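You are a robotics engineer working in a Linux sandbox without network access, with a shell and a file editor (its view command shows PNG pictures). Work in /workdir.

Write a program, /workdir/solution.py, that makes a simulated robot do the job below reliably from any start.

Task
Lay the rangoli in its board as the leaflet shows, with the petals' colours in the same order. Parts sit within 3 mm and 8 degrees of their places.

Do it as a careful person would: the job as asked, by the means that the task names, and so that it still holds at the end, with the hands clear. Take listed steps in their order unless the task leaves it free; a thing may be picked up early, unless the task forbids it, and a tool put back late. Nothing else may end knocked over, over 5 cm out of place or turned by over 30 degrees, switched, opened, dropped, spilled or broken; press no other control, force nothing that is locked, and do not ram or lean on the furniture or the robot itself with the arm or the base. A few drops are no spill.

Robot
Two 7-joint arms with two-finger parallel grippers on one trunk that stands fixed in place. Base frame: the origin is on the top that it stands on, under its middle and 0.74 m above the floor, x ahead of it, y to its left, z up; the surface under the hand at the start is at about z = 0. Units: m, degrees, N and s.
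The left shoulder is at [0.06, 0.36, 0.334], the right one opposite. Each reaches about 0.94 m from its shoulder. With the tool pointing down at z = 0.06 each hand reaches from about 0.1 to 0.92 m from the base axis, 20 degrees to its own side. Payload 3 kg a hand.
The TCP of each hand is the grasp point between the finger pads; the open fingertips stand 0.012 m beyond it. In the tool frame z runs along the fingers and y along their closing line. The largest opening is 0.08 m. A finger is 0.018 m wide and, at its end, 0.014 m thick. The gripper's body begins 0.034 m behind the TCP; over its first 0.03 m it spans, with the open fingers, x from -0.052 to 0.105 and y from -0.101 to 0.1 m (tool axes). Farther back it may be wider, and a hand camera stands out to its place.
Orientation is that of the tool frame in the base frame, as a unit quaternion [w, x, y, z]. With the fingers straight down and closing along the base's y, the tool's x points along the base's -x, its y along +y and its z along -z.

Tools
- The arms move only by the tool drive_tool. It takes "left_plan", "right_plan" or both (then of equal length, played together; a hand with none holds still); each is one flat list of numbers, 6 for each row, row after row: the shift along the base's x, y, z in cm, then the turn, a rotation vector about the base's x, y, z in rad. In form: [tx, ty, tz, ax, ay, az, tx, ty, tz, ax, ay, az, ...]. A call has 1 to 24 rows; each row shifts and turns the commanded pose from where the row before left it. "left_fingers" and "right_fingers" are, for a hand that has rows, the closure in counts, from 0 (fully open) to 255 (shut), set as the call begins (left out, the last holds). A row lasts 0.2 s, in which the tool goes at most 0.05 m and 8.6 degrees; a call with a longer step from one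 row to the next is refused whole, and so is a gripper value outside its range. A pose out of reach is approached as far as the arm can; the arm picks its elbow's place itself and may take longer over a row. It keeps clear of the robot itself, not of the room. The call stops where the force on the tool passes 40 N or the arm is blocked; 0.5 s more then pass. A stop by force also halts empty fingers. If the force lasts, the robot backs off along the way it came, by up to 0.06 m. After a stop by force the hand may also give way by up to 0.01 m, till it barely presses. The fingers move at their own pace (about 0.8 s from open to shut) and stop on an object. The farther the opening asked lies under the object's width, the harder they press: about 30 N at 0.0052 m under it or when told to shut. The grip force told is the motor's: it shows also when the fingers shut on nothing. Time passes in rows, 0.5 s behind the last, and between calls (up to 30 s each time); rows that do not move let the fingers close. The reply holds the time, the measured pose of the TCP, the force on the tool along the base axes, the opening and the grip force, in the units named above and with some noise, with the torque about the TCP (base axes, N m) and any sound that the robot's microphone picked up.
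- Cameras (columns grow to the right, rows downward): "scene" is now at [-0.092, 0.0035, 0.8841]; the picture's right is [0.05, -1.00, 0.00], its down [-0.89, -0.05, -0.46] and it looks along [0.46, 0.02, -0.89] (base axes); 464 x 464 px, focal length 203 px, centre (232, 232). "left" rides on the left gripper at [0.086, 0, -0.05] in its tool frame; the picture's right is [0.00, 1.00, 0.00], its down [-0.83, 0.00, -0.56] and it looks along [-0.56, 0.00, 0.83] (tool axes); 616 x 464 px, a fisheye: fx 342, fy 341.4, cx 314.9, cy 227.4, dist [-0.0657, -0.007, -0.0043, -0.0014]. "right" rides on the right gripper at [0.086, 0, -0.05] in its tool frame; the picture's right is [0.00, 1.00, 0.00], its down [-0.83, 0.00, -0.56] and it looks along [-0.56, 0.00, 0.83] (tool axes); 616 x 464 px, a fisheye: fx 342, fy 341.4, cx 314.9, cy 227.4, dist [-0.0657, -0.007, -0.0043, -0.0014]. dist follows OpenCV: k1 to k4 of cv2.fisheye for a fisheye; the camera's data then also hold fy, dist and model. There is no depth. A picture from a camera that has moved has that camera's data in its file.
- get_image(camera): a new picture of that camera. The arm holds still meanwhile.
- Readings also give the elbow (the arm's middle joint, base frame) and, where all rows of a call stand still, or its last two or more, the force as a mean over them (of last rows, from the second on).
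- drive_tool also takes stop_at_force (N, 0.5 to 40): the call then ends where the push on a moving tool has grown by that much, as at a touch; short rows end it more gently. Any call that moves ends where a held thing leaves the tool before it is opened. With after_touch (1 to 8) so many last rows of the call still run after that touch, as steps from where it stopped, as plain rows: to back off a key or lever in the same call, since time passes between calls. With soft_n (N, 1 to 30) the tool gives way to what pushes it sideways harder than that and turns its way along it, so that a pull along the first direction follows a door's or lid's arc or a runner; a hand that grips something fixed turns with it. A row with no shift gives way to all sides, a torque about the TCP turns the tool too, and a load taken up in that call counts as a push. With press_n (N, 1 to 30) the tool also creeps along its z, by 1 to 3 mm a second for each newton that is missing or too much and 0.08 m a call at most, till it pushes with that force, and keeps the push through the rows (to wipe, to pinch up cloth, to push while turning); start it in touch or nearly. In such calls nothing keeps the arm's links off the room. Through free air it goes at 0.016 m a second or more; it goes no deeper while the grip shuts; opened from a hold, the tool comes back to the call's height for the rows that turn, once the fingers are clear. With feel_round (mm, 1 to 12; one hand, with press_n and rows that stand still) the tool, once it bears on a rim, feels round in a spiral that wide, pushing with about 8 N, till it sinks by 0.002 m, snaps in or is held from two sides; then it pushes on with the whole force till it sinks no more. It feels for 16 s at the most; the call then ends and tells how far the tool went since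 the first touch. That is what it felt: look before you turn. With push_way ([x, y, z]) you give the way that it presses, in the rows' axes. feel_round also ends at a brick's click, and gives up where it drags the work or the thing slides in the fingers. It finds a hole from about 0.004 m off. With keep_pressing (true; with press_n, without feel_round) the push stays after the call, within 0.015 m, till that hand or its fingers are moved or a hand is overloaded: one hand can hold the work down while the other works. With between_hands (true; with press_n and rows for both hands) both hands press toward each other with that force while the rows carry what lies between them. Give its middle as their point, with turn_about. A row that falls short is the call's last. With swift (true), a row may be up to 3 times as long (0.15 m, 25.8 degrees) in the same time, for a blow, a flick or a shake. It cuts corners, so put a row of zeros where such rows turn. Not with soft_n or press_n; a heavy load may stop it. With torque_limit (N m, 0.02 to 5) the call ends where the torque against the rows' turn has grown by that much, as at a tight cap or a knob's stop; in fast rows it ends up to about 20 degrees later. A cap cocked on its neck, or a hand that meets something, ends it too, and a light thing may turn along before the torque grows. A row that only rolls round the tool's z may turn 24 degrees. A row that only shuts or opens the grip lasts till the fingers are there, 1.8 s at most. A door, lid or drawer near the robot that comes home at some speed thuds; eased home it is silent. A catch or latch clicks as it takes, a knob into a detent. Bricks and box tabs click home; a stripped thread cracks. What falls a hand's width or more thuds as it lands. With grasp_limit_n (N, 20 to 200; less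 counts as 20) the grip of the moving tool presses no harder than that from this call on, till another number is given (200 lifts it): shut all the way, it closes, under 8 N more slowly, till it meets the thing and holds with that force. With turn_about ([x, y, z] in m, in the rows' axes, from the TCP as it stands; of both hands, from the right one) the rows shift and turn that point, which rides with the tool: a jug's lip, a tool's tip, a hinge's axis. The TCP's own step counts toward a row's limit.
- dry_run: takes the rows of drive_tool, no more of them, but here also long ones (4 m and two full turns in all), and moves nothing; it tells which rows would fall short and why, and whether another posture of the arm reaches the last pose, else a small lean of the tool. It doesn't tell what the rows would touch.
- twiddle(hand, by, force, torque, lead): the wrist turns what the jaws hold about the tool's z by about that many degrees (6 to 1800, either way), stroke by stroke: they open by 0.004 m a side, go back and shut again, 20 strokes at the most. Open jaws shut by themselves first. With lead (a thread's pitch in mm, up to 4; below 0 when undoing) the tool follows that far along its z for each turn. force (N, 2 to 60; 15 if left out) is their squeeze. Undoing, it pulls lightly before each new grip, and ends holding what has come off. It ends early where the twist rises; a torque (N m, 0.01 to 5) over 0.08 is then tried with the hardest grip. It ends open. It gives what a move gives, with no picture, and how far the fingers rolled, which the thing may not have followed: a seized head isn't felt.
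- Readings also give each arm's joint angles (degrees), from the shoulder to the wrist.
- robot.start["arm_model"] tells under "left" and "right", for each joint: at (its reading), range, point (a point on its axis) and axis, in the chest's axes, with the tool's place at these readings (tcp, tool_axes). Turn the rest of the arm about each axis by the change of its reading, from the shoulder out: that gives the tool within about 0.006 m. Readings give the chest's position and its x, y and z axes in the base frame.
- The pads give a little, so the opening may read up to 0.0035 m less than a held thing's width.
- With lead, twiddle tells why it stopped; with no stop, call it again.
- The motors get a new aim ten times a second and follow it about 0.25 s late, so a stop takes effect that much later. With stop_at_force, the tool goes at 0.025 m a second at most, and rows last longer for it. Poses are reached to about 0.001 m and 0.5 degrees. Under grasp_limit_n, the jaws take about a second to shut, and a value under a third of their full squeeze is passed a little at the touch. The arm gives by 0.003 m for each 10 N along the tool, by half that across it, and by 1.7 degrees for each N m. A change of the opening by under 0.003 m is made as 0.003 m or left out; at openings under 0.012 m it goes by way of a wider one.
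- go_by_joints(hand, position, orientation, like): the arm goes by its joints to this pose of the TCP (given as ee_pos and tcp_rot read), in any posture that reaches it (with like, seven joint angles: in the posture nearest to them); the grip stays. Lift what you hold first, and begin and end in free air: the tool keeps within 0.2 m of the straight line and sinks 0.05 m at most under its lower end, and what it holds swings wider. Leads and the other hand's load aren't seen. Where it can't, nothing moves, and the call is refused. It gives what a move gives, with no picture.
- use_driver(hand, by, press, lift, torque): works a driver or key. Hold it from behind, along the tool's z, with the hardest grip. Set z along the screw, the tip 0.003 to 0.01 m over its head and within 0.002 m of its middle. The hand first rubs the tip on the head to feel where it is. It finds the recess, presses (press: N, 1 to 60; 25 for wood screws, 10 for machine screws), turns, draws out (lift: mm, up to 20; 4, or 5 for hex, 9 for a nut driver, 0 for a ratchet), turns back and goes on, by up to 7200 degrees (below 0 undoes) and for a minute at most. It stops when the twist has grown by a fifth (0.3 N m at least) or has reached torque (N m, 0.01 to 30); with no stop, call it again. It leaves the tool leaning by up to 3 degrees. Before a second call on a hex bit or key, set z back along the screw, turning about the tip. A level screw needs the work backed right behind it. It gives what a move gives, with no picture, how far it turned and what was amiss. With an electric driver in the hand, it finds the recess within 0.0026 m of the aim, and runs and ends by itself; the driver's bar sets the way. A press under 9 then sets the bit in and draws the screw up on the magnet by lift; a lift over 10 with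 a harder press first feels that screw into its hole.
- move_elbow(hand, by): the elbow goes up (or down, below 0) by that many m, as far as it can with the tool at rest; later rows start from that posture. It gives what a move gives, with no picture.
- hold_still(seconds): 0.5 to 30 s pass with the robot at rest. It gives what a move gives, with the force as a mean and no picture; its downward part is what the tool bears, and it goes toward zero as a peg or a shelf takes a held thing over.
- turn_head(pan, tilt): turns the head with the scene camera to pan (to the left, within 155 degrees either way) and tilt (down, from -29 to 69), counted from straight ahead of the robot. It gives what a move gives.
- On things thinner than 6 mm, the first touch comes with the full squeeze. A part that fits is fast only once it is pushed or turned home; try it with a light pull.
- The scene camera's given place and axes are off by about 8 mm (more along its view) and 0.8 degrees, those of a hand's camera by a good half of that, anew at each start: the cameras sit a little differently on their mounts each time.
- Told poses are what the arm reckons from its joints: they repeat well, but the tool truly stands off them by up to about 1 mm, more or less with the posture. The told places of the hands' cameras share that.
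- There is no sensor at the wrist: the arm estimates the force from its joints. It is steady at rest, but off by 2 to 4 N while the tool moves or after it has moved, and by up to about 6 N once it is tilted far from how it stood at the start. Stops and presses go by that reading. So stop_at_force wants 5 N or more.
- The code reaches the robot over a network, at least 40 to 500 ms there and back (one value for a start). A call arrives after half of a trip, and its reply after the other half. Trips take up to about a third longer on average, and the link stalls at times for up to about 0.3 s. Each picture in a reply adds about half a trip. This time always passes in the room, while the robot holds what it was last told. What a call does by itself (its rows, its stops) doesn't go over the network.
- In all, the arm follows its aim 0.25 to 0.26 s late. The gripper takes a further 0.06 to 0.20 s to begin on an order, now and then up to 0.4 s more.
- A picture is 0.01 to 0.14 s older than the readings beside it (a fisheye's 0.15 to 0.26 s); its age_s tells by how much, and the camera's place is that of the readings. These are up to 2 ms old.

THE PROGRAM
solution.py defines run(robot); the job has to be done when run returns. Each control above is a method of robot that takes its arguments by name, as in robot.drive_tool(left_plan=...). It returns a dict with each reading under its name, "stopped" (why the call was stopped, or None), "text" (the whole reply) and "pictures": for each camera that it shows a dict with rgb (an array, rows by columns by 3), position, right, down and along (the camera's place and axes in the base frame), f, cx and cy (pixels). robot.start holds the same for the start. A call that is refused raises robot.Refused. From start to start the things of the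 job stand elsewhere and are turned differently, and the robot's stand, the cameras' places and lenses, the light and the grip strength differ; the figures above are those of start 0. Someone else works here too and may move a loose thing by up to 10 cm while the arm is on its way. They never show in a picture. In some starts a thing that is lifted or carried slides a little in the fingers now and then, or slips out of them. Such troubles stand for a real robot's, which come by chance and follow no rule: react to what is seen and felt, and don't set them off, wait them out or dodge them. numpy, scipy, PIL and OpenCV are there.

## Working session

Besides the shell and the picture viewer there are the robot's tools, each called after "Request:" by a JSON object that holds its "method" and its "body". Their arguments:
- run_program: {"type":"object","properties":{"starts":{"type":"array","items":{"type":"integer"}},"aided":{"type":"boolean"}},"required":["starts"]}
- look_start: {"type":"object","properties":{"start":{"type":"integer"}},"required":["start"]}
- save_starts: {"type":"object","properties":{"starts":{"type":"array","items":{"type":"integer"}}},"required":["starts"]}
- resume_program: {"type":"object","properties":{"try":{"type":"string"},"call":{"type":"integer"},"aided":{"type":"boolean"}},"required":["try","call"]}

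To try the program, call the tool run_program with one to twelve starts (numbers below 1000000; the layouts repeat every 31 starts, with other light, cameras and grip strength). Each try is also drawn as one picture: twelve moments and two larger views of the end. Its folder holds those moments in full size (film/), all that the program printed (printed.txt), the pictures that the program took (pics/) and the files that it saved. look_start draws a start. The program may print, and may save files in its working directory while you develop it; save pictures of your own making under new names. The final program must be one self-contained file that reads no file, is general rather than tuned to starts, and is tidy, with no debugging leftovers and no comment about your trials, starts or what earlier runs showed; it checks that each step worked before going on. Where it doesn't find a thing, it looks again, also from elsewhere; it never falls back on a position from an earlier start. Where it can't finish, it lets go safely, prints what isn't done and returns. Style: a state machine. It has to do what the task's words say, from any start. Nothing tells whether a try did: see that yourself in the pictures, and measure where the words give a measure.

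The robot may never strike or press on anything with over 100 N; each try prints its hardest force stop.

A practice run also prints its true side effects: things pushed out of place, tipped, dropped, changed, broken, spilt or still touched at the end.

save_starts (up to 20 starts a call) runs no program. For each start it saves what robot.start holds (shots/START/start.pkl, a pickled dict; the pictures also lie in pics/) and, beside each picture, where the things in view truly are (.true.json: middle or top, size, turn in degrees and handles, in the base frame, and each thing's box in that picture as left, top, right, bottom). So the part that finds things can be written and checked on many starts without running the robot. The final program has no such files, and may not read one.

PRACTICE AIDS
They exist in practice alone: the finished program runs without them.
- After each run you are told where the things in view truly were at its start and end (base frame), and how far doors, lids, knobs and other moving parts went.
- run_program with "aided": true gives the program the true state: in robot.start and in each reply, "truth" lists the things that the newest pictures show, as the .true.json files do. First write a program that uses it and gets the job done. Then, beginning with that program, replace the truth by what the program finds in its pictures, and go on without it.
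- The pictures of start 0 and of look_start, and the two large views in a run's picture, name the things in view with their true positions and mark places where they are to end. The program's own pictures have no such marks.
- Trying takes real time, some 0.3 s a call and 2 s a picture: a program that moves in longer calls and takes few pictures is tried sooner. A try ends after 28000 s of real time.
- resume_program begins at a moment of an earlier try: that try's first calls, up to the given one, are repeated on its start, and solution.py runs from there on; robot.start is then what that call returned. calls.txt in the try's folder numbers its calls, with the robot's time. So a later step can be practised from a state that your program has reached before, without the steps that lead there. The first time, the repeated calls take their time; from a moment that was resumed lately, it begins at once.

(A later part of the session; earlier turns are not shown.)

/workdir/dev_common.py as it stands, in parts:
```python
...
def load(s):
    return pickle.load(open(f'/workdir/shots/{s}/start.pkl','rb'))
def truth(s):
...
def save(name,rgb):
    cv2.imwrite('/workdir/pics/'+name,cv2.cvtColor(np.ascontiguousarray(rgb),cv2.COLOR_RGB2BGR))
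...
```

```bash
cd /workdir && cat dev_ba.py dev_shape.py dev_shape2.py solution.py; ls runs runs/008_start0 shots/0
```

```text
from dev_common import *
from scipy.optimize import least_squares
from scipy.spatial.transform import Rotation as Rot
np.set_printoptions(precision=3,suppress=True,linewidth=160)
def dots(p):
    r1,r2,r3,da=p
    out=[]
    for k in range(6):
        for r,a in [(r1,0),(r2,0)]+[(r3,j*da) for j in (-3,-2,-1,1,2,3)]:
            t=np.radians(k*60+a); out.append([r*np.cos(t),r*np.sin(t),0])
    return np.array(out)
def blobs(rgb):
    g=rgb[...,1].astype(np.float32)
    g=cv2.GaussianBlur(g,(0,0),0.7)
    bg=cv2.morphologyEx(g,cv2.MORPH_OPEN,cv2.getStructuringElement(cv2.MORPH_ELLIPSE,(13,13)))
    th=g-bg
    n,lab,st,cen=cv2.connectedComponentsWithStats((th>25).astype(np.uint8))
    out=[]
    for i in range(1,n):
        x,y,w,h,a=st[i]
        if a>150 or max(w,h)>15 or a<2: continue
        sl=np.s_[max(y-2,0):y+h+2,max(x-2,0):x+w+2]
        t=th[sl]; wgt=np.clip(t-0.3*t.max(),0,0.4*t.max()); Y,X=np.mgrid[sl][:,:t.shape[0],:t.shape[1]]
        out.append([(X*wgt).sum()/wgt.sum(),(Y*wgt).sum()/wgt.sum()])
    return np.array(out)
def adj(c,x,intr=None):
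    R=np.array([c['right'],c['down'],c['along']]).T
    U,_,V=np.linalg.svd(R); R=U@V
    R2=R@Rot.from_rotvec(np.radians(x[3:6])).as_matrix()
    c=dict(c); c['position']=c['position']+R@x[:3]/1000; c['right'],c['down'],c['along']=R2.T
    if intr is not None:
        c['f']=c['f']*(1+intr[0]/100); c['fy']=c['fy']*(1+intr[0]/100); c['cx']+=intr[1]; c['cy']+=intr[2]
        c['dist']=c['dist']+np.array([intr[3]/100,0,0,0])
    return c
def world(D,b):
    return Rot.from_euler('z',b[3],degrees=True).apply(D)+np.array(b[:3])/1000
if __name__=='__main__':
  L=pickle.load(open('runs/004_start0/log.pkl','rb'))
  C=[r['pictures'][h] for h,r,_ in L][:9]
  Bs=[blobs(c['rgb']) for c in C]
  x=np.zeros(6); b=np.array([365,-65,18,-95.]); dp=np.array([.102,.140,.144,5.8]); intr=np.zeros(4)
  def match(thr,per=None):
    M=[]
    for i,(c,B) in enumerate(zip(C,Bs)):
        cc=adj(c,x,intr)
        uv=project(cc,world(dots(dp),b))
        d=np.linalg.norm(uv[:,None]-B[None],axis=2); j=d.argmin(1); ok=d.min(1)<thr
        M.append((np.where(ok)[0],B[j[ok]]))
    return M
  for thr in (7,5,3,2.5):
    M=match(thr)
    def res(p):
        W=world(dots(dp),p[6:10])
        return np.concatenate([(project(adj(c,p[:6]),W[i])-uv).ravel() for c,(i,uv) in zip(C,M)])
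    s=least_squares(res,np.r_[x,b],loss='soft_l1'); x=s.x[:6]; b=s.x[6:]
    print(thr,[len(m[0]) for m in M],x,b,np.std(s.fun))
  for fi in (0,1):
    def res(p):
        W=world(dots(p[:4]*[1,1,0,1]+[0,0,dp[2],0]),b)
        return np.concatenate([(project(adj(c,p[8+6*k:14+6*k],p[4:8]*fi),W[i])-uv).ravel() for k,(c,(i,uv)) in enumerate(zip(C,M))])
    s=least_squares(res,np.r_[dp,intr,np.tile(x,len(C))],loss='soft_l1',f_scale=0.3,x_scale='jac')
    print(s.x[:8]*[1000,1000,1000,1,1,1,1,1],np.std(s.fun),np.median(np.abs(s.fun))); print(s.x[8:].reshape(-1,6))
    def res(p):
        W=world(dots(p[10:14]),p[6:10])
        return np.concatenate([(project(adj(c,p[:6],p[14:18]*fi),W[i])-uv).ravel() for c,(i,uv) in zip(C,M)])
    s=least_squares(res,np.r_[x,b,dp,intr],loss='soft_l1',x_scale='jac')
    print('joint',s.x[:10],s.x[10:14]*[1000,1000,1000,1],s.x[14:],np.std(s.fun))
from dev_ba import *
L=pickle.load(open('runs/008_start0/log.pkl','rb'))
C=[l[1] for l in L if l[3]=='board']
Bs=[blobs(c['rgb']) for c in C]
x=np.array([0.1,-.9,-1.9,.1,-.1,.25]); b=np.array([364.4,-66,18.7,-94.8]); D=dots([.102,.14,.144,5.7296])
M=[]
for c,B in zip(C,Bs):
    uv=project(adj(c,x),world(D,b)); d=np.linalg.norm(uv[:,None]-B[None],axis=2); j=d.argmin(1); ok=d.min(1)<3; M.append((np.where(ok)[0],B[j[ok]]))
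def res(p):
    W=world(D,p[6:10]); return np.concatenate([(project(adj(c,p[:6]),W[i])-uv).ravel() for c,(i,uv) in zip(C,M)])
X=np.array([0.156,-0.944,-1.794,0.092,-0.108,0.264]); s=least_squares(lambda q:res(np.r_[X,q]),b); BP=s.x
V={k:[adj(l[1],X) for l in L if l[3]==k] for k in ('board','large','small','light','dish')}
if __name__=='__main__':
    print(s.x,np.std(s.fun))
    rows=[]; r=0.0002
    for k,c0,yaw,z,idx in (('large',(.337,.205),-101,.018,(1,2,3,5)),('small',(.438,-.357),-117,.018,(0,2,3,5)),('light',(.511,-.306),0,.016,(0,1,2,3)),('dish',(.300,-.360),0,.019,(0,1,2,3))):
        a=np.radians(yaw); u=np.array([np.cos(a),np.sin(a),0]); v=np.array([np.sin(a),-np.cos(a),0])
        rows.append(np.hstack([rect(V[k][i],np.array([*c0,z])-u*r*225-v*r*160,u*r,v*r,450,320) for i in idx]))
        for im in rows[-1:]:
            im[160,:]=255; im[:,225::450]=255
    save('c2.png',np.vstack(rows))
from dev_shape import *
from scipy.ndimage import map_coordinates, gaussian_filter1d
def tear(t,x0,a,b,m,c=0):
    return np.stack([x0+a*np.cos(t),b*np.sin(t)*np.abs(np.sin(t/2))**m*(1+c*np.cos(t))],-1)
def to3(xy,z,pose):
    a=np.radians(pose[2]); R=np.array([[np.cos(a),-np.sin(a)],[np.sin(a),np.cos(a)]])
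    return np.concatenate([xy@R.T+pose[:2],np.full(xy.shape[:-1]+(1,),z)],-1)/1000
def samp(img,uv): return map_coordinates(img,[uv[...,1],uv[...,0]],order=1,mode='nearest')
def measure(cam,img,f,t,reach,mode):
    P=f(t); uv=project(cam,P); tg=project(cam,f(t+1e-3))-uv; n=np.stack([tg[:,1],-tg[:,0]],-1); n/=np.linalg.norm(n,axis=1)[:,None]
    cen=uv.mean(0); n*=np.sign(((uv-cen)*n).sum())
    sc=cam['f']/np.linalg.norm(P-cam['position'],axis=1)/1000
    s=np.linspace(-1,1,61)[None]*reach*sc[:,None]
    pr=samp(img,uv[:,None]+s[...,None]*n[:,None])
    if mode=='ridge':
        pr=gaussian_filter1d(pr,2,axis=1); w=np.clip(pr-(pr.max(1)*.6+np.maximum(pr[:,:15].min(1),pr[:,-15:].min(1))*.4)[:,None],0,None)
    else:
        g=gaussian_filter1d(pr,2,axis=1,order=1)*(-1 if mode=='fall' else 1); w=np.clip(g-.6*g.max(1)[:,None],0,None)
    off=(w*s).sum(1)/(w.sum(1)+1e-9)
    return uv+off[:,None]*n,n
def fit(views,chan,model,p,reach,mode,t,sel=None,free=None,it=(1,.7,.6)):
    p=np.array(p,float); free=np.arange(len(p)) if free is None else np.array(free)
    for k in it:
        obs=[]
        for c in views:
            tt=t if sel is None else t[sel(c,model(p,t),p,t)]
            obs.append((c,tt,*measure(c,chan(c['rgb'].astype(np.float32)),lambda u:model(p,u),tt,reach*k,mode)))
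        def res(q):
            pp=p.copy(); pp[free]=q
            return np.concatenate([((project(c,model(pp,tt))-uv)*n).sum(1) for c,tt,uv,n in obs])
        s=least_squares(res,p[free],loss='soft_l1',f_scale=.3,x_scale='jac'); p[free]=s.x
    return p,np.median(np.abs(s.fun))
white=lambda im:im.min(2)
t=np.linspace(.35,2*np.pi-.35,70)
def facing(c,P,p,t,sign=1):
    tg=np.gradient(P,axis=0); n=np.stack([tg[:,1],-tg[:,0]],-1); n/=np.linalg.norm(n,axis=1)[:,None]
    d=c['position']-P; return sign*(n*d[:,:2]).sum(1)/d[:,2]>0.15
if __name__=='__main__':
  for k,p0 in (('large',[337,205,-101,20.5,29.3,20,1,0]),('small',[438,-357,-117,20.5,16,10.5,1,0])):
    vs=V[k][1:6] if k=='large' else V[k][1:6]
    mod=lambda p,t:to3(tear(t,0,*p[4:8]),p[3],p[:3])
    p,e=fit(vs,white,mod,p0,2.6,'ridge',t,free=range(7)); print(k,'outline',p,e)
    for v in vs:
        q,e=fit([v],white,mod,p,2.2,'ridge',t,free=range(4)); print('     ',q[:4]-p[:4],e)
    sat=lambda im:(im.max(2)-im.min(2))/(im.max(2)+10)
    body=lambda q,t:to3(tear(t,*q[1:5]),q[0],p[:3])
    q0=[1,0,33.5,24.7,1] if k=='large' else [1,1,21,15.6,1]
    q,e=fit(vs,sat,body,q0,2.5,'fall',t,sel=facing,free=[1,2,3,4]); print('   foot',q,e, 'half width',tear(t,*q[1:5])[:,1].max(),'at',tear(t,*q[1:5])[tear(t,*q[1:5])[:,1].argmax(),0])
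    q0[0]=18
    q,e=fit(vs[-1:],sat,body,q0,2.5,'fall',t,free=[1,2,3,4]); print('   top view',q,e, 'half width',tear(t,*q[1:5])[:,1].max())
  L4=pickle.load(open('runs/004_start0/log.pkl','rb')); c7=adj(L4[7][1]['pictures']['right'],X)
  green=lambda im:im[...,1]
  for k,ang,p0 in (('large',30,[18,104,35.5,26.3,1]),('small',0,[18,58,23,17,1])):
    out=[]
    for i in range(6):
        mod=lambda p,t:to3(tear(t,*p[1:5]),p[0],[BP[0],BP[1],BP[3]+ang+60*i])
        p,e=fit(V['board']+[c7],green,mod,p0,2.5,'rise',t,sel=lambda *a:facing(*a,sign=-1),free=[1,2,3,4]); out.append(p); 
    print(k,'pocket foot',np.mean(out,0),np.std(out,0),'half width',tear(t,*np.mean(out,0)[1:])[:,1].max())
  circ=lambda p,t:to3(np.stack([np.cos(t),np.sin(t)],-1)*p[3],p[2],[p[0],p[1],0])
  tc=np.linspace(0,2*np.pi,60)
  print('centre pocket',fit(V['board']+[c7],green,circ,[BP[0],BP[1],18,27],2.5,'rise',tc,sel=lambda *a:facing(*a,sign=-1),free=[0,1,3]))
  print('light top',fit(V['light'],white,circ,[511,-306,16,18.3],2,'fall',tc,sel=lambda *a:~facing(*a)))
  print('light foot',fit(V['light'][:3],white,circ,[511,-306,0,18.3],2,'fall',tc,sel=facing))
import sys,re; sys.path.insert(0,'/workdir')
from dev_exp import *
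from dev_body import *
def run(robot):
    x=X(robot); h='right'
    x.go('left',x.near('left',[0.3,0.75,0.35],toolR(55),[-55,0,0,120,0,60,0]))
    def at(p,yaw,tilt,tag):
        p=np.array(p); az=np.degrees(np.arctan2(p[1]+.36,p[0]-.06))
        x.move(h,p,toolR(yaw,tilt)); time.sleep(0.3); x.snap(h,tag)
    B=np.array([0.365,-0.065,0])
    for yaw in (0,70,140,200): at(B+[0,0,.13],yaw,0,'board')
    at([.337,.205,.12],180,0,'large')
    for yaw in (200,150,90,30): at([.337,.205,.055],yaw,0,'large')
    at([.337+.05*np.cos(.5),.205+.05*np.sin(.5),.06],30,30,'large')
    at([.337,.205,.12],30,0,'large')
    at([.438,-.357,.12],0,0,'small')
    for yaw in (-70,0,70,140): at([.438,-.357,.055],yaw,0,'small')
    at([.438+.05,-.357,.06],0,30,'small')
    for yaw in (-70,30,120): at([.511,-.306,.06],yaw,0,'light')
    at([.511+.05,-.306,.07],0,30,'light')
    for yaw in (-40,50,130): at([.36,-.405,.055],yaw,0,'dish')
    at([.344+.05,-.405,.06],0,30,'dish')
    x.done()
runs:
002_start1
004_start0
005_start0
006_start0
007_start0
008_start0

runs/008_start0:
calls.txt
film
film.png
log.pkl
pics
printed.txt
solution.py

shots/0:
pics
start.pkl
```

View /workdir/start0/pics/000_scene.png

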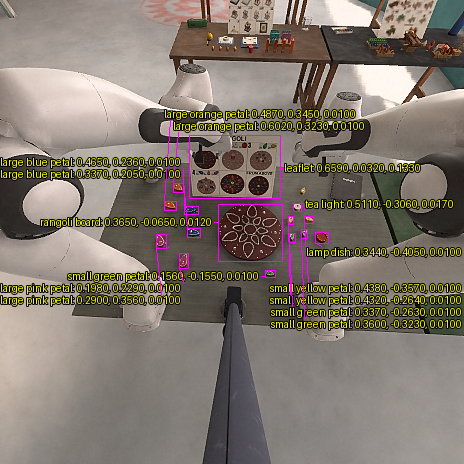

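View /workdir/pics/c2.png

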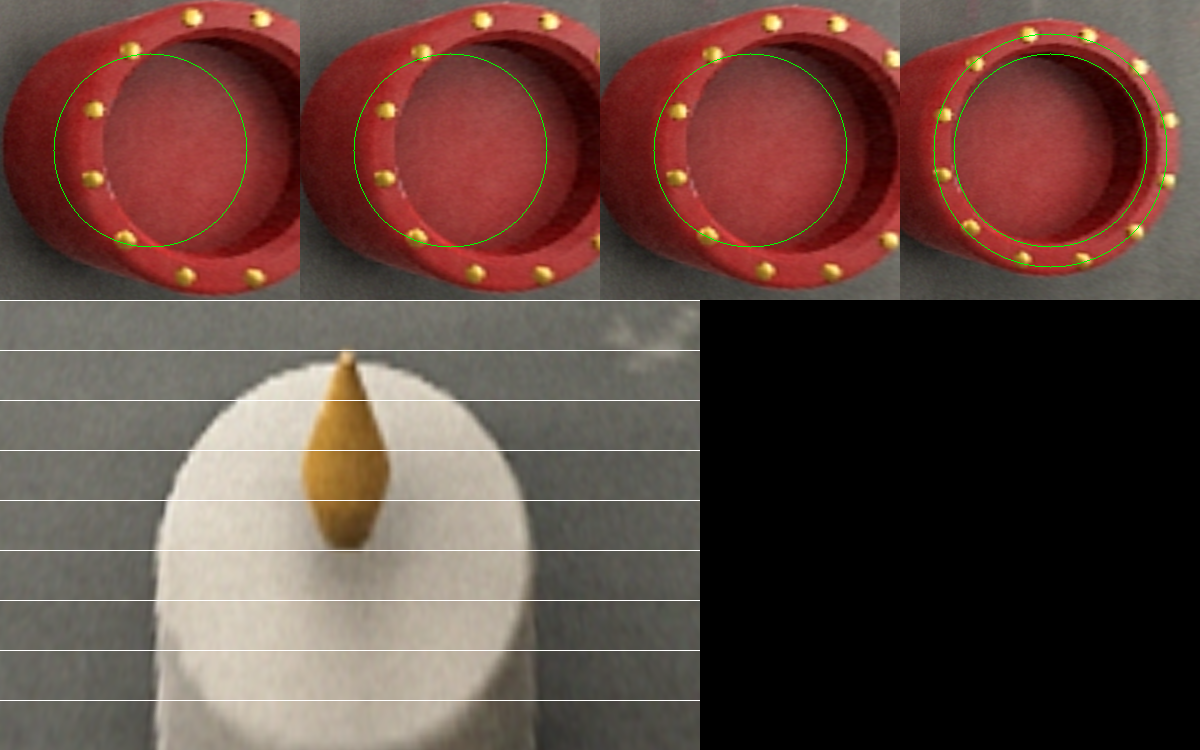

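```bash
cd /workdir && cat shots/0/pics/000_scene.true.json | head -c 2500; echo; ls pics runs/008_start0/pics; cat runs/008_start0/calls.txt | head -20
```

```text
{"time_s": 0.0, "things": [{"name": "rangoli board", "centre": [0.365, -0.065, 0.012], "size": [0.304, 0.304, 0.023], "yaw": -95.0, "tilt": 0, "foot_top_z": [0.0, 0.023], "box": [218, 204, 282, 261]}, {"name": "small yellow petal", "centre": [0.438, -0.357, 0.01], "size": [0.042, 0.024, 0.02], "yaw": -117.0, "tilt": 0, "foot_top_z": [0.0, 0.02], "box": [304, 216, 313, 223]}, {"name": "small green petal", "centre": [0.156, -0.155, 0.01], "size": [0.042, 0.024, 0.02], "yaw": -101.0, "tilt": 0, "foot_top_z": [0.0, 0.02], "box": [265, 270, 275, 277]}, {"name": "small yellow petal", "centre": [0.432, -0.264, 0.01], "size": [0.042, 0.024, 0.02], "yaw": 160.0, "tilt": 0, "foot_top_z": [0.0, 0.02], "box": [288, 216, 293, 224]}, {"name": "small green petal", "centre": [0.337, -0.263, 0.01], "size": [0.042, 0.024, 0.02], "yaw": 175.0, "tilt": 0, "foot_top_z": [0.0, 0.02], "box": [289, 233, 295, 242]}, {"name": "small yellow petal", "centre": [0.617, -0.347, 0.01], "size": [0.042, 0.024, 0.02], "yaw": -23.0, "tilt": 0, "foot_top_z": [0.0, 0.02]}, {"name": "small green petal", "centre": [0.36, -0.323, 0.01], "size": [0.042, 0.024, 0.02], "yaw": 167.0, "tilt": 0, "foot_top_z": [0.0, 0.02], "box": [301, 229, 307, 238]}, {"name": "large pink petal", "centre": [0.198, 0.229, 0.01], "size": [0.067, 0.038, 0.02], "yaw": -11.0, "tilt": 0, "foot_top_z": [0.0, 0.02], "box": [179, 253, 188, 268]}, {"name": "large orange petal", "centre": [0.602, 0.323, 0.01], "size": [0.067, 0.038, 0.02], "yaw": -125.0, "tilt": 0, "foot_top_z": [0.0, 0.02], "box": [173, 183, 183, 192]}, {"name": "large blue petal", "centre": [0.337, 0.205, 0.01],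 "size": [0.067, 0.038, 0.02], "yaw": -101.0, "tilt": 0, "foot_top_z": [0.0, 0.02], "box": [187, 228, 200, 237]}, {"name": "large pink petal", "centre": [0.29, 0.356, 0.01], "size": [0.067, 0.038, 0.02], "yaw": 23.0, "tilt": 0, "foot_top_z": [0.0, 0.02], "box": [156, 234, 166, 248]}, {"name": "large orange petal", "centre": [0.487, 0.345, 0.01], "size": [0.067, 0.038, 0.02], "yaw": -119.0, "tilt": 0, "foot_top_z": [0.0, 0.02], "box": [164, 201, 176, 210]}, {"name": "large blue petal", "centre": [0.465, 0.236, 0.01], "size": [0.067, 0.038, 0.02], "yaw": -86.0, "tilt": 0, "foot_top_z": [0.0, 0.02], "box": [184, 206, 198, 214]}, {"name": "lamp dish", "centre": [0.344, -0.405, 0.01], "size": [0.052, 0.052, 0.02], "yaw": -164.0, "tilt": 0, "foot_top_z": [0.0, 0.02], "box": [315, 232, 328, 243]}, {"name": "tea light", "centre": [0.511, -0.306, 0.017], "size":
pics:
c0.png
c1.png
c2.png
c3.png
hands0.png
hands1.png
leaf.png
scenes0.png
scenes1.png
scenes2.png
scenes3.png

runs/008_start0/pics:
000_left.json
000_left.png
000_right.json
000_right.png
000_scene.json
000_scene.png
004_right.json
004_right.png
006_right.json
006_right.png
009_right.json
009_right.png
011_right.json
011_right.png
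014_right.json
014_right.png
016_right.json
016_right.png
019_right.json
019_right.png
021_right.json
021_right.png
024_right.json
024_right.png
026_right.json
026_right.png
029_right.json
029_right.png
032_right.json
032_right.png
034_right.json
034_right.png
037_right.json
037_right.png
039_right.json
039_right.png
042_right.json
042_right.png
045_right.json
045_right.png
047_right.json
047_right.png
050_right.json
050_right.png
052_right.json
052_right.png
055_right.json
055_right.png
057_right.json
057_right.png
060_right.json
060_right.png
062_right.json
062_right.png
065_right.json
065_right.png
1 3.2 s go_by_joints
2 5.7 s drive_tool
3 6.3 s get_image
4 9.2 s drive_tool
5 9.8 s get_image
6 12.6 s drive_tool
7 13.2 s get_image
8 15.8 s drive_tool
9 16.5 s get_image
10 18.9 s drive_tool
11 19.7 s get_image
12 21.3 s drive_tool
13 21.9 s get_image
14 24.3 s drive_tool
15 24.9 s get_image
16 27.5 s drive_tool
17 28.2 s get_image
18 30.8 s drive_tool
19 31.4 s get_image
20 33.2 s drive_tool
```

```bash
cd /workdir && python -c "
from dev_common import *
L=pickle.load(open('runs/008_start0/log.pkl','rb'))
ims=[L[i][1]['rgb'] for i in (0,2,5,9,19,23)]
save('c0.png',np.vstack([np.hstack(ims[:3]),np.hstack(ims[3:])]))
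s=load(0); print(s.keys()); print({k:(v if k!='rgb' else 0) for k,v in s['pictures']['right'].items()})
"
```

```text
dict_keys(['stopped', 'text', 'clock', 'left_ee_pos', 'left_tcp_rot', 'left_contact_force', 'left_wrist_torque', 'left_width', 'left_grasp_force', 'left_joint angles', 'left_elbow', 'right_ee_pos', 'right_tcp_rot', 'right_contact_force', 'right_wrist_torque', 'right_width', 'right_grasp_force', 'right_joint angles', 'right_elbow', 'chest position', 'chest axes', 'head pan, tilt', 'pictures', 'arm_model'])
{'position': array([ 0.4563, -0.306 ,  0.3061]), 'right': array([-5.e-04,  1.e+00, -1.e-03]), 'down': array([0.827 , 0.001 , 0.5622]), 'along': array([ 5.622e-01, -6.000e-04, -8.270e-01]), 'f': 342.0, 'cx': 314.9, 'cy': 227.4, 'fy': 341.4, 'dist': array([-0.0657, -0.007 , -0.0043, -0.0014]), 'model': 'fisheye', 'age_s': 0.205, 'rgb': 0}
```

View /workdir/pics/c0.png

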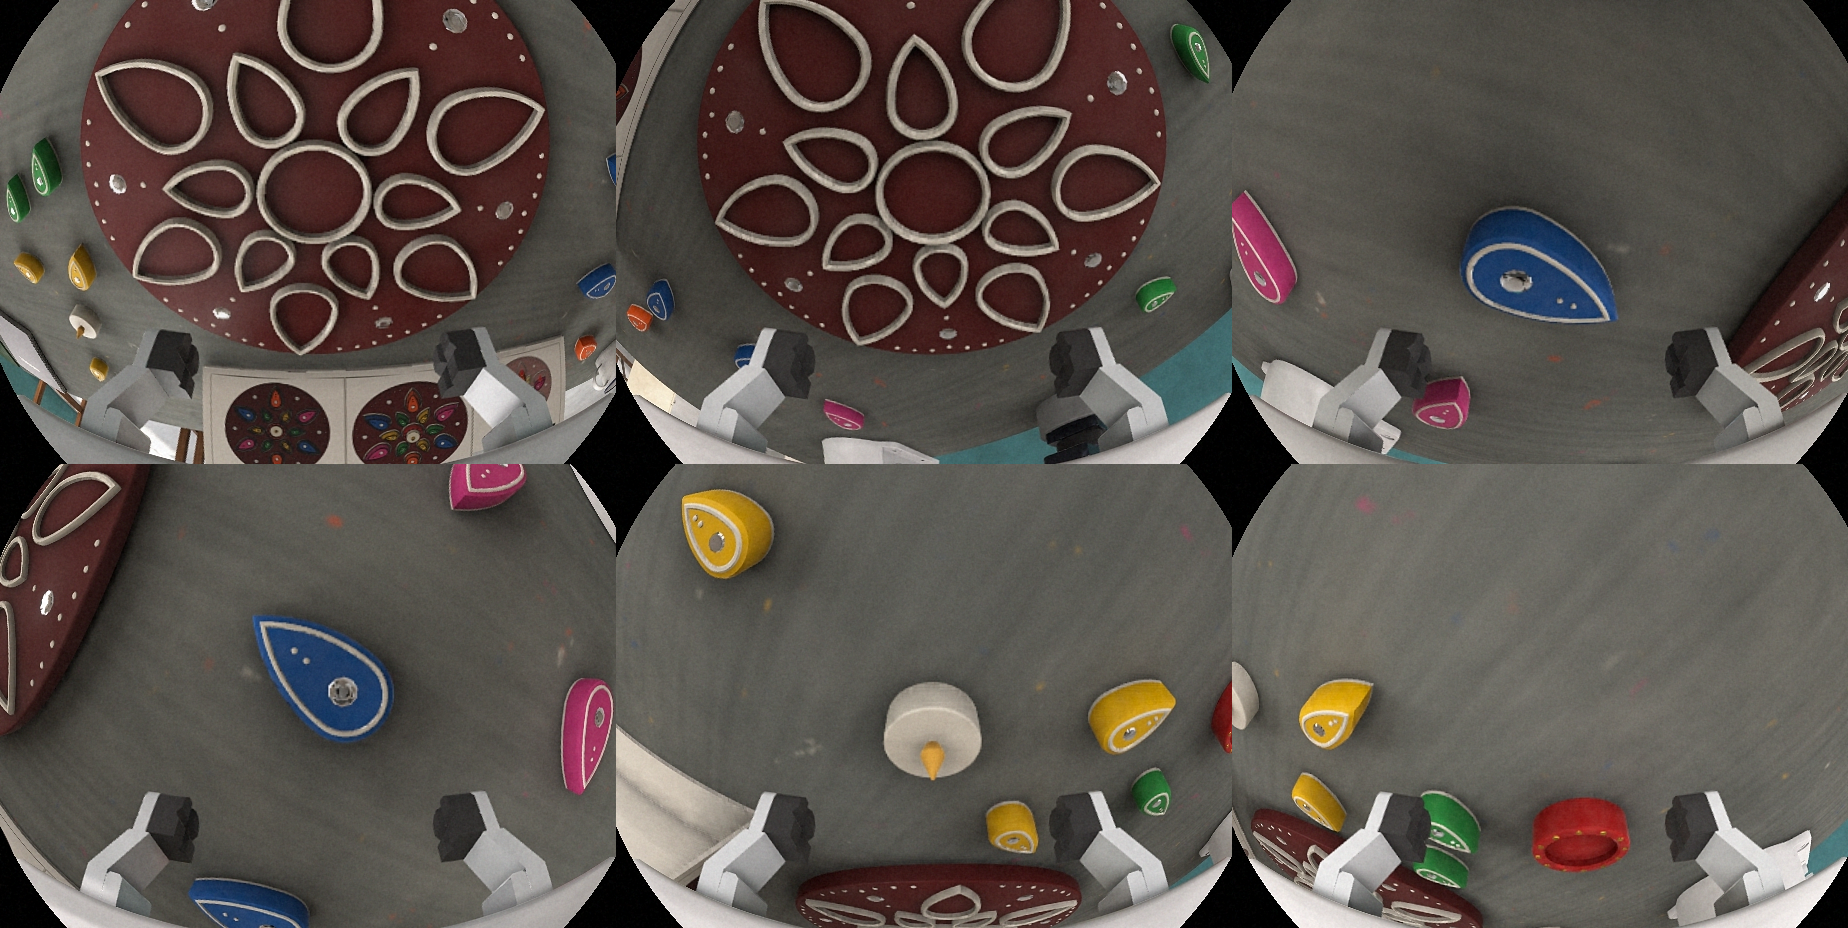

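View /workdir/pics/leaf.png

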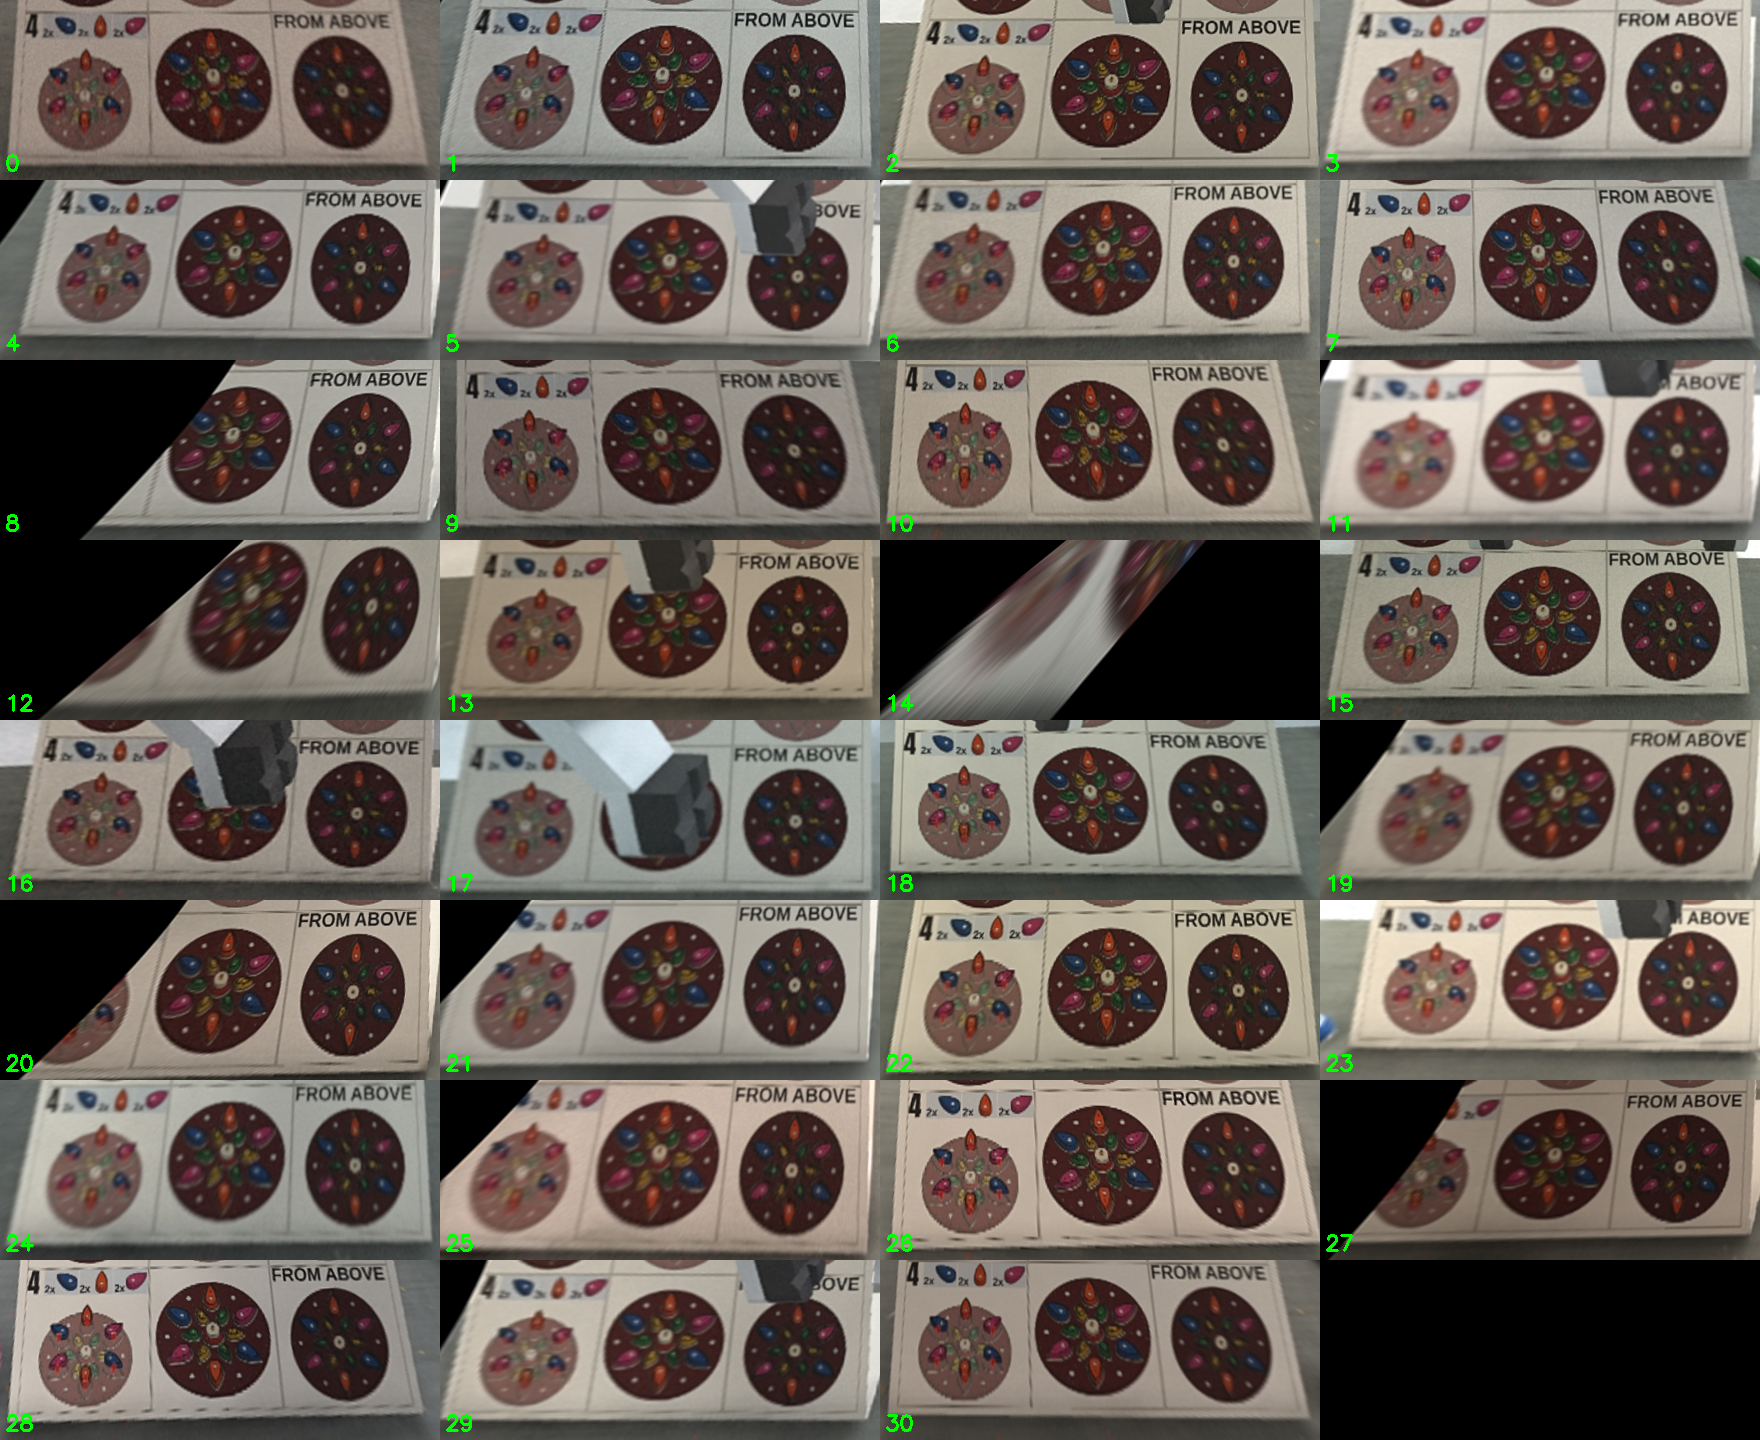

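```bash
mkdir -p /workdir/src && cd /workdir && cat > src/a_geometry.py <<'EOF'
"""Lay a rangoli in its board as the leaflet shows.

The job is a state machine (class Job). It finds the board, calibrates the hand
cameras on the board's dots, reads the leaflet, maps the loose parts and then
lays them in the leaflet's order: dish, tea light, small petals, large petals.
Lengths are in metres, angles in degrees, poses are 4 x 4 matrices in the base frame.
"""
import time
from dataclasses import dataclass

import cv2
import numpy as np
from scipy.optimize import least_squares
from scipy.sparse.csgraph import dijkstra
from scipy.spatial.transform import Rotation


# ---------------------------------------------------------------- geometry

def spin(axis, degrees):
    """Rotation matrices about a coordinate axis."""
    angle = np.radians(np.asarray(degrees, float))
    i, j = (axis + 1) % 3, (axis + 2) % 3
    matrix = np.zeros(angle.shape + (3, 3))
    matrix[..., axis, axis] = 1
    matrix[..., i, i] = matrix[..., j, j] = np.cos(angle)
    matrix[..., j, i] = np.sin(angle)
    matrix[..., i, j] = -np.sin(angle)
    return matrix


def join(place, axes):
    """Poses from places and rotation matrices."""
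    shape = np.broadcast_shapes(np.shape(place)[:-1], np.shape(axes)[:-2])
    matrix = np.zeros(shape + (4, 4))
    matrix[..., :3, :3], matrix[..., :3, 3], matrix[..., 3, 3] = axes, place, 1
    return matrix


def pose(x=0.0, y=0.0, z=0.0, yaw=0.0, pitch=0.0, roll=0.0):
    place = np.stack(np.broadcast_arrays(x, y, z), -1)
    return join(place, spin(2, yaw) @ spin(1, pitch) @ spin(0, roll))


def carry(frame, points):
    """Points given in a frame (or in many frames), in the frame's parent."""
    return points @ np.swapaxes(frame[..., :3, :3], -1, -2) + frame[..., None, :3, 3]


def yaw_of(frame):
    return np.degrees(np.arctan2(frame[1, 0], frame[0, 0]))


def lean_of(frame):
    return np.degrees(np.arccos(np.clip(frame[2, 2], -1, 1)))


def wrap(degrees, period=360.0):
    return (degrees + period / 2) % period - period / 2


def apart(first, second):
    """Distance of two poses as seen from above."""
    return float(np.linalg.norm(first[:2, 3] - second[:2, 3]))


def raised(frame, by):
    return pose(z=by) @ frame


def grid(*axes):
    return np.stack(np.meshgrid(*axes, indexing="ij"), -1).reshape(-1, len(axes))


def circle(radius, z, count):
    angle = np.arange(count) * 2 * np.pi / count
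    return np.stack([radius * np.cos(angle), radius * np.sin(angle), np.full(count, z)], -1)


def teardrop(half_length, swell, z, count, power=1.0, shift=0.0):
    """A petal's contour, anticlockwise from its tip, which points along x."""
    t = (np.arange(count) + 0.5) * 2 * np.pi / count
    return np.stack([shift + half_length * np.cos(t), swell * np.sin(t) * np.sin(t / 2) ** power,
                     np.full(count, z)], -1)


def to_posts(points, posts):
    """Distance of points from the nearest upright cylinder (rows of x, y, radius, top)."""
    if not len(posts):
        return np.full(points.shape[:-1], np.inf)
    posts = np.asarray(posts)
    side = np.hypot(points[..., 0, None] - posts[:, 0], points[..., 1, None] - posts[:, 1]) - posts[:, 2]
    above = points[..., 2, None] - posts[:, 3]
    return np.where((side > 0) & (above > 0), np.hypot(side, above), np.maximum(side, above)).min(-1)


def to_box(points, low, high):
    out = np.maximum(low - points, points - high)
    return np.linalg.norm(np.maximum(out, 0), axis=-1) + np.minimum(out.max(-1), 0)


EOF
cat > src/b_robot.py <<'EOF'
# ---------------------------------------------------------------- the robot's build

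HANDS = ("left", "right")
OTHER = {"left": "right", "right": "left"}
MIRROR = {"left": -1, "right": 1}
SHOULDER = {"left": np.array([0.06, 0.36, 0.334]), "right": np.array([0.06, -0.36, 0.334])}
UPPER_ARM, ELBOW_OFFSET, FOREARM, WRIST_OFFSET, TOOL_LENGTH = 0.316, 0.0825, 0.384, 0.088, 0.207
JOINT_LOW = np.array([-160, -95, -160, 25, -160, -29, -204.0])
JOINT_HIGH = np.array([160, 95, 160, 168, 160, 175, 114.0])
FULL_OPENING, FINGERTIP, FINGER_HALF_WIDTH = 0.08, 0.0124, 0.009
DOWNWARD = np.diag([-1.0, 1.0, -1.0, 1.0])          # tool axes with the camera on the -x side
CAMERA_ON_TOOL = np.array([0.086, 0.0, -0.05])
CAMERA_SLANT = 34.0                                 # of its view against the fingers
COLUMN_KEEP_OUT = 0.105                             # the controller keeps hands this far off an arm's column


def beads(link, first, last, radius, count):
    return [(link, *centre, radius) for centre in np.linspace(first, last, count)]


# The body as balls: link number, centre in that link's axes, radius.
LINK_BALLS = np.array(
    beads(0, (0, 0, -0.19), (0, 0, -0.07), 0.058, 4) + beads(0, (0, -0.03, 0), (0, -0.072, 0), 0.058, 2)
    + beads(1, (0, 0.03, 0), (0, 0.072, 0), 0.058, 2) + beads(1, (0, 0, 0.08), (0, 0, 0.2), 0.058, 4)
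    + beads(2, (-0.0825, 0, -0.08), (0, 0.03, 0), 0.056, 3) + [(2, 0, 0.058, 0, 0.053)]
    + beads(3, (0, -0.02, 0), (0, -0.058, 0), 0.053, 2) + beads(3, (-0.06, -0.01, 0.05), (-0.0825, 0, 0.11), 0.056, 2)
    + beads(4, (0, 0, -0.23), (0, 0.02, -0.19), 0.055, 2) + beads(4, (0, 0.065, -0.15), (0, 0.085, -0.06), 0.035, 3)
    + beads(4, (0, 0.03, 0), (0, 0.08, 0), 0.05, 2)
    + [(5, 0, -0.005, 0, 0.048)] + beads(5, (-0.088, 0, -0.04), (-0.088, 0, 0.04), 0.047, 3))
PALM_BALLS = np.array(
    [(6, 0, 0, -0.135, 0.046), (6, 0.06, 0, -0.084, 0.012), (6, 0.093, 0, -0.067, 0.024)]
    + beads(6, (0, -0.07, -0.125), (0, 0.07, -0.125), 0.028, 2)
    + beads(6, (0, -0.078, -0.082), (0, 0.078, -0.082), 0.029, 5)
    + beads(6, (0, -0.083, -0.054), (0, 0.083, -0.054), 0.022, 9)
    + beads(6, (-0.036, 0, -0.058), (-0.036, 0, -0.075), 0.02, 2))
BODY_BALLS = np.vstack([LINK_BALLS, PALM_BALLS])
BALL_LINK, BALL_RADIUS = BODY_BALLS[:, 0].astype(int), BODY_BALLS[:, 4]
FOLDING_PAIRS = np.nonzero(BALL_LINK[None] - np.maximum(BALL_LINK, 1)[:, None] >= 3)
FINGER_BALLS = np.array([(x, y, z, 0.004) for x in (-0.006, 0.006) for y in (0.004, 0.011) for z in (0.0084, -0.001)]
                        + [(0, 0.012, -0.014, 0.01), (0, 0.015, -0.027, 0.012)])


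def hand_balls(opening):
    """Palm, camera and fingers in the tool frame: rows of centre and radius."""
    finger = FINGER_BALLS + [0, opening / 2, 0, 0]
    return np.vstack([PALM_BALLS[:, 1:], finger, finger * [1, -1, 1, 1]])


def link_frames(hand, joints):
    """Poses of the seven links; the last is the tool's."""
    joints = np.asarray(joints, float)
    axes = [spin(2, MIRROR[hand] * joints[..., 0])]
    for i in range(1, 7):
        axes.append(axes[-1] @ (spin(1, joints[..., i]) if i % 2 else spin(2, MIRROR[hand] * joints[..., i])))
    shoulder = np.broadcast_to(SHOULDER[hand], joints.shape[:-1] + (3,))
    elbow = shoulder + axes[2] @ [ELBOW_OFFSET, 0, UPPER_ARM]
    wrist = elbow + axes[3] @ [-ELBOW_OFFSET, 0, FOREARM]
    tool = wrist + axes[5] @ [-WRIST_OFFSET, 0, TOOL_LENGTH]
    return join(np.stack([shoulder, shoulder, elbow, elbow, wrist, wrist, tool], -2), np.stack(axes, -3))


def tool_pose(hand, joints):
    return link_frames(hand, joints)[..., 6, :, :]


def body_centres(hand, joints):
    frames = link_frames(hand, joints)[..., BALL_LINK, :3, :]
    local = BODY_BALLS[:, 1:4] * [1, MIRROR[hand], 1]
    return np.einsum("...nij,nj->...ni", frames[..., :3], local) + frames[..., 3]


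def postures(hand, tool):
    """Joint angles that reach a tool pose: closed form, for a sweep of the last joint."""
    side, last = MIRROR[hand], np.arange(JOINT_LOW[6], JOINT_HIGH[6], 1.5)
    x6, y6, z6 = np.moveaxis(tool[:3, :3] @ spin(2, -side * last), -1, 0)
    wrist = tool[:3, 3] - TOOL_LENGTH * z6 + WRIST_OFFSET * x6 - SHOULDER[hand]
    upper, fore = np.hypot(UPPER_ARM, ELBOW_OFFSET), np.hypot(FOREARM, ELBOW_OFFSET)
    found = []
    with np.errstate(invalid="ignore", divide="ignore"):
        q4 = (np.arccos(((wrist ** 2).sum(1) - upper ** 2 - fore ** 2) / (2 * upper * fore))
              + np.arctan2(ELBOW_OFFSET, UPPER_ARM) + np.arctan2(ELBOW_OFFSET, FOREARM))
        along = ELBOW_OFFSET * np.sin(q4) + FOREARM + UPPER_ARM * np.cos(q4)
        across = ELBOW_OFFSET * (np.cos(q4) - 1) - UPPER_ARM * np.sin(q4)
        a, b = (wrist * z6).sum(1), -(wrist * x6).sum(1)
        for branch in (-1, 1):
            q6 = np.arctan2(b, a) + branch * np.arccos(along / np.hypot(a, b))
            z4 = np.cos(q6)[:, None] * z6 - np.sin(q6)[:, None] * x6
            x4 = (wrist - along[:, None] * z4) / across[:, None]
            y4 = np.cross(z4, x4)
            q5 = np.arctan2(-(y6 * x4).sum(1), (y6 * y4).sum(1))
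            z3 = np.cos(q4)[:, None] * z4 - np.sin(q4)[:, None] * x4
            x3 = np.cross(y4, z3)
            for flip in (1, -1):
                found.append(np.degrees(np.stack([
                    side * np.arctan2(flip * z3[:, 1], flip * z3[:, 0]), flip * np.arccos(z3[:, 2]),
                    side * np.arctan2(flip * y4[:, 2], -flip * x3[:, 2]), q4, side * q5,
                    (q6 + np.pi / 2) % (2 * np.pi) - np.pi / 2, np.radians(last)], -1)))
        found = np.vstack(found)
        return found[((found >= JOINT_LOW) & (found <= JOINT_HIGH)).all(1)]


def awkwardness(joints):
    """0 for an upright elbow and a plain wrist; it grows with twist and near the joints' stops."""
    room = np.minimum(joints - JOINT_LOW, JOINT_HIGH - joints)
    return ((np.clip(1 - room / 14, 0, None) ** 2).sum(-1) * 1.5
            + np.abs(joints[..., 4]) / 60 + np.abs(joints[..., 2]) / 90)


def joint_distance(first, second):
    return np.linalg.norm((first - second) * [1.5, 1.5, 1, 1.2, 0.8, 0.8, 0.5], axis=-1) / 150


def to_trunk(points):
    """Distance from the arms' feet and the head's pole."""
    mirrored = np.concatenate([points[..., :1], np.abs(points[..., 1:2]), points[..., 2:]], -1)
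    pole_x = -0.01 - 0.14 * np.clip(points[..., 2] - 0.1, 0, None)
    return np.min([to_posts(mirrored, [(0.06, 0.36, 0.072, 0.06), (0.06, 0.36, 0.06, 0.14), (0, 0, 0.05, 0.07)]),
                   to_box(mirrored, (-0.095, 0.265, 0), (0.06, 0.455, 0.03)),
                   to_box(mirrored, (-0.095, 0.295, 0), (0.05, 0.425, 0.11)),
                   to_box(points, (-0.06, -0.03, 0.07), (0.065, 0.03, 0.115)),
                   np.hypot(points[..., 0] - pole_x, points[..., 1]) - 0.03], 0)


EOF
python - <<'EOF'
from dev_common import *
ys=[]
for s in range(31):
    T=truth(s); b=[t for t in T if t['name']=='rangoli board'][0]
    print(s,b['centre'][:2],b['yaw'],[(t['name'],t['centre'],t['size'],t['yaw']) for t in T if not any(k in t['name'] for k in ('petal','dish','light','board','leaflet'))], len([t for t in T if any(k in t['name'] for k in ('petal','dish','light'))]))
EOF
```

```text
0 [0.365, -0.065] -95.0 [] 14
1 [0.313, 0.28] -174.0 [] 13
2 [0.364, -0.071] -85.0 [] 14
3 [0.362, -0.149] 90.0 [] 14
4 [0.324, -0.114] -89.0 [] 14
5 [0.365, -0.25] -90.0 [] 14
6 [0.355, -0.022] 90.0 [('enamel mug', [0.68, 0.47, 0.04], [0.118, 0.086, 0.08], -78.0)] 13
7 [0.403, -0.16] -89.0 [('notebook', [0.66, -0.69, 0.007], [0.155, 0.21, 0.013], -107.0)] 13
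8 [0.231, -0.142] 3.0 [('notebook', [0.61, -0.64, 0.007], [0.155, 0.21, 0.013], -107.0)] 13
9 [0.365, -0.25] -90.0 [] 14
10 [0.373, -0.157] -90.0 [] 14
11 [0.385, -0.065] -88.0 [] 14
12 [0.343, 0.018] -91.0 [] 14
13 [0.357, -0.234] -95.0 [] 14
14 [0.265, 0.039] -99.0 [('enamel mug', [0.68, 0.57, 0.04], [0.118, 0.086, 0.08], -78.0)] 13
15 [0.387, 0.002] 88.0 [] 14
16 [0.344, -0.253] -87.0 [] 14
17 [0.365, -0.25] -90.0 [] 14
18 [0.326, -0.22] 90.0 [] 14
19 [0.38, -0.011] -87.0 [] 14
20 [0.365, -0.05] -90.0 [] 14
21 [0.365, -0.097] 89.0 [('enamel mug', [0.68, 0.42, 0.04], [0.118, 0.086, 0.08], -78.0)] 12
22 [0.385, 0.194] -82.0 [('enamel mug', [0.68, 0.67, 0.04], [0.118, 0.086, 0.08], -78.0)] 13
23 [0.323, -0.245] 89.0 [] 14
24 [0.366, -0.029] -86.0 [('enamel mug', [0.68, 0.47, 0.04], [0.118, 0.086, 0.08], -78.0)] 13
25 [0.329, 0.249] 88.0 [] 14
26 [0.375, -0.134] -91.0 [('notebook', [0.66, -0.69, 0.007], [0.155, 0.21, 0.013], -107.0)] 13
27 [0.401, -0.108] 0.0 [('enamel mug', [0.68, 0.37, 0.04], [0.118, 0.086, 0.08], -78.0)] 13
28 [0.345, -0.088] -102.0 [] 14
29 [0.324, -0.1] 9.0 [] 14
30 [0.389, -0.153] -88.0 [] 14
```

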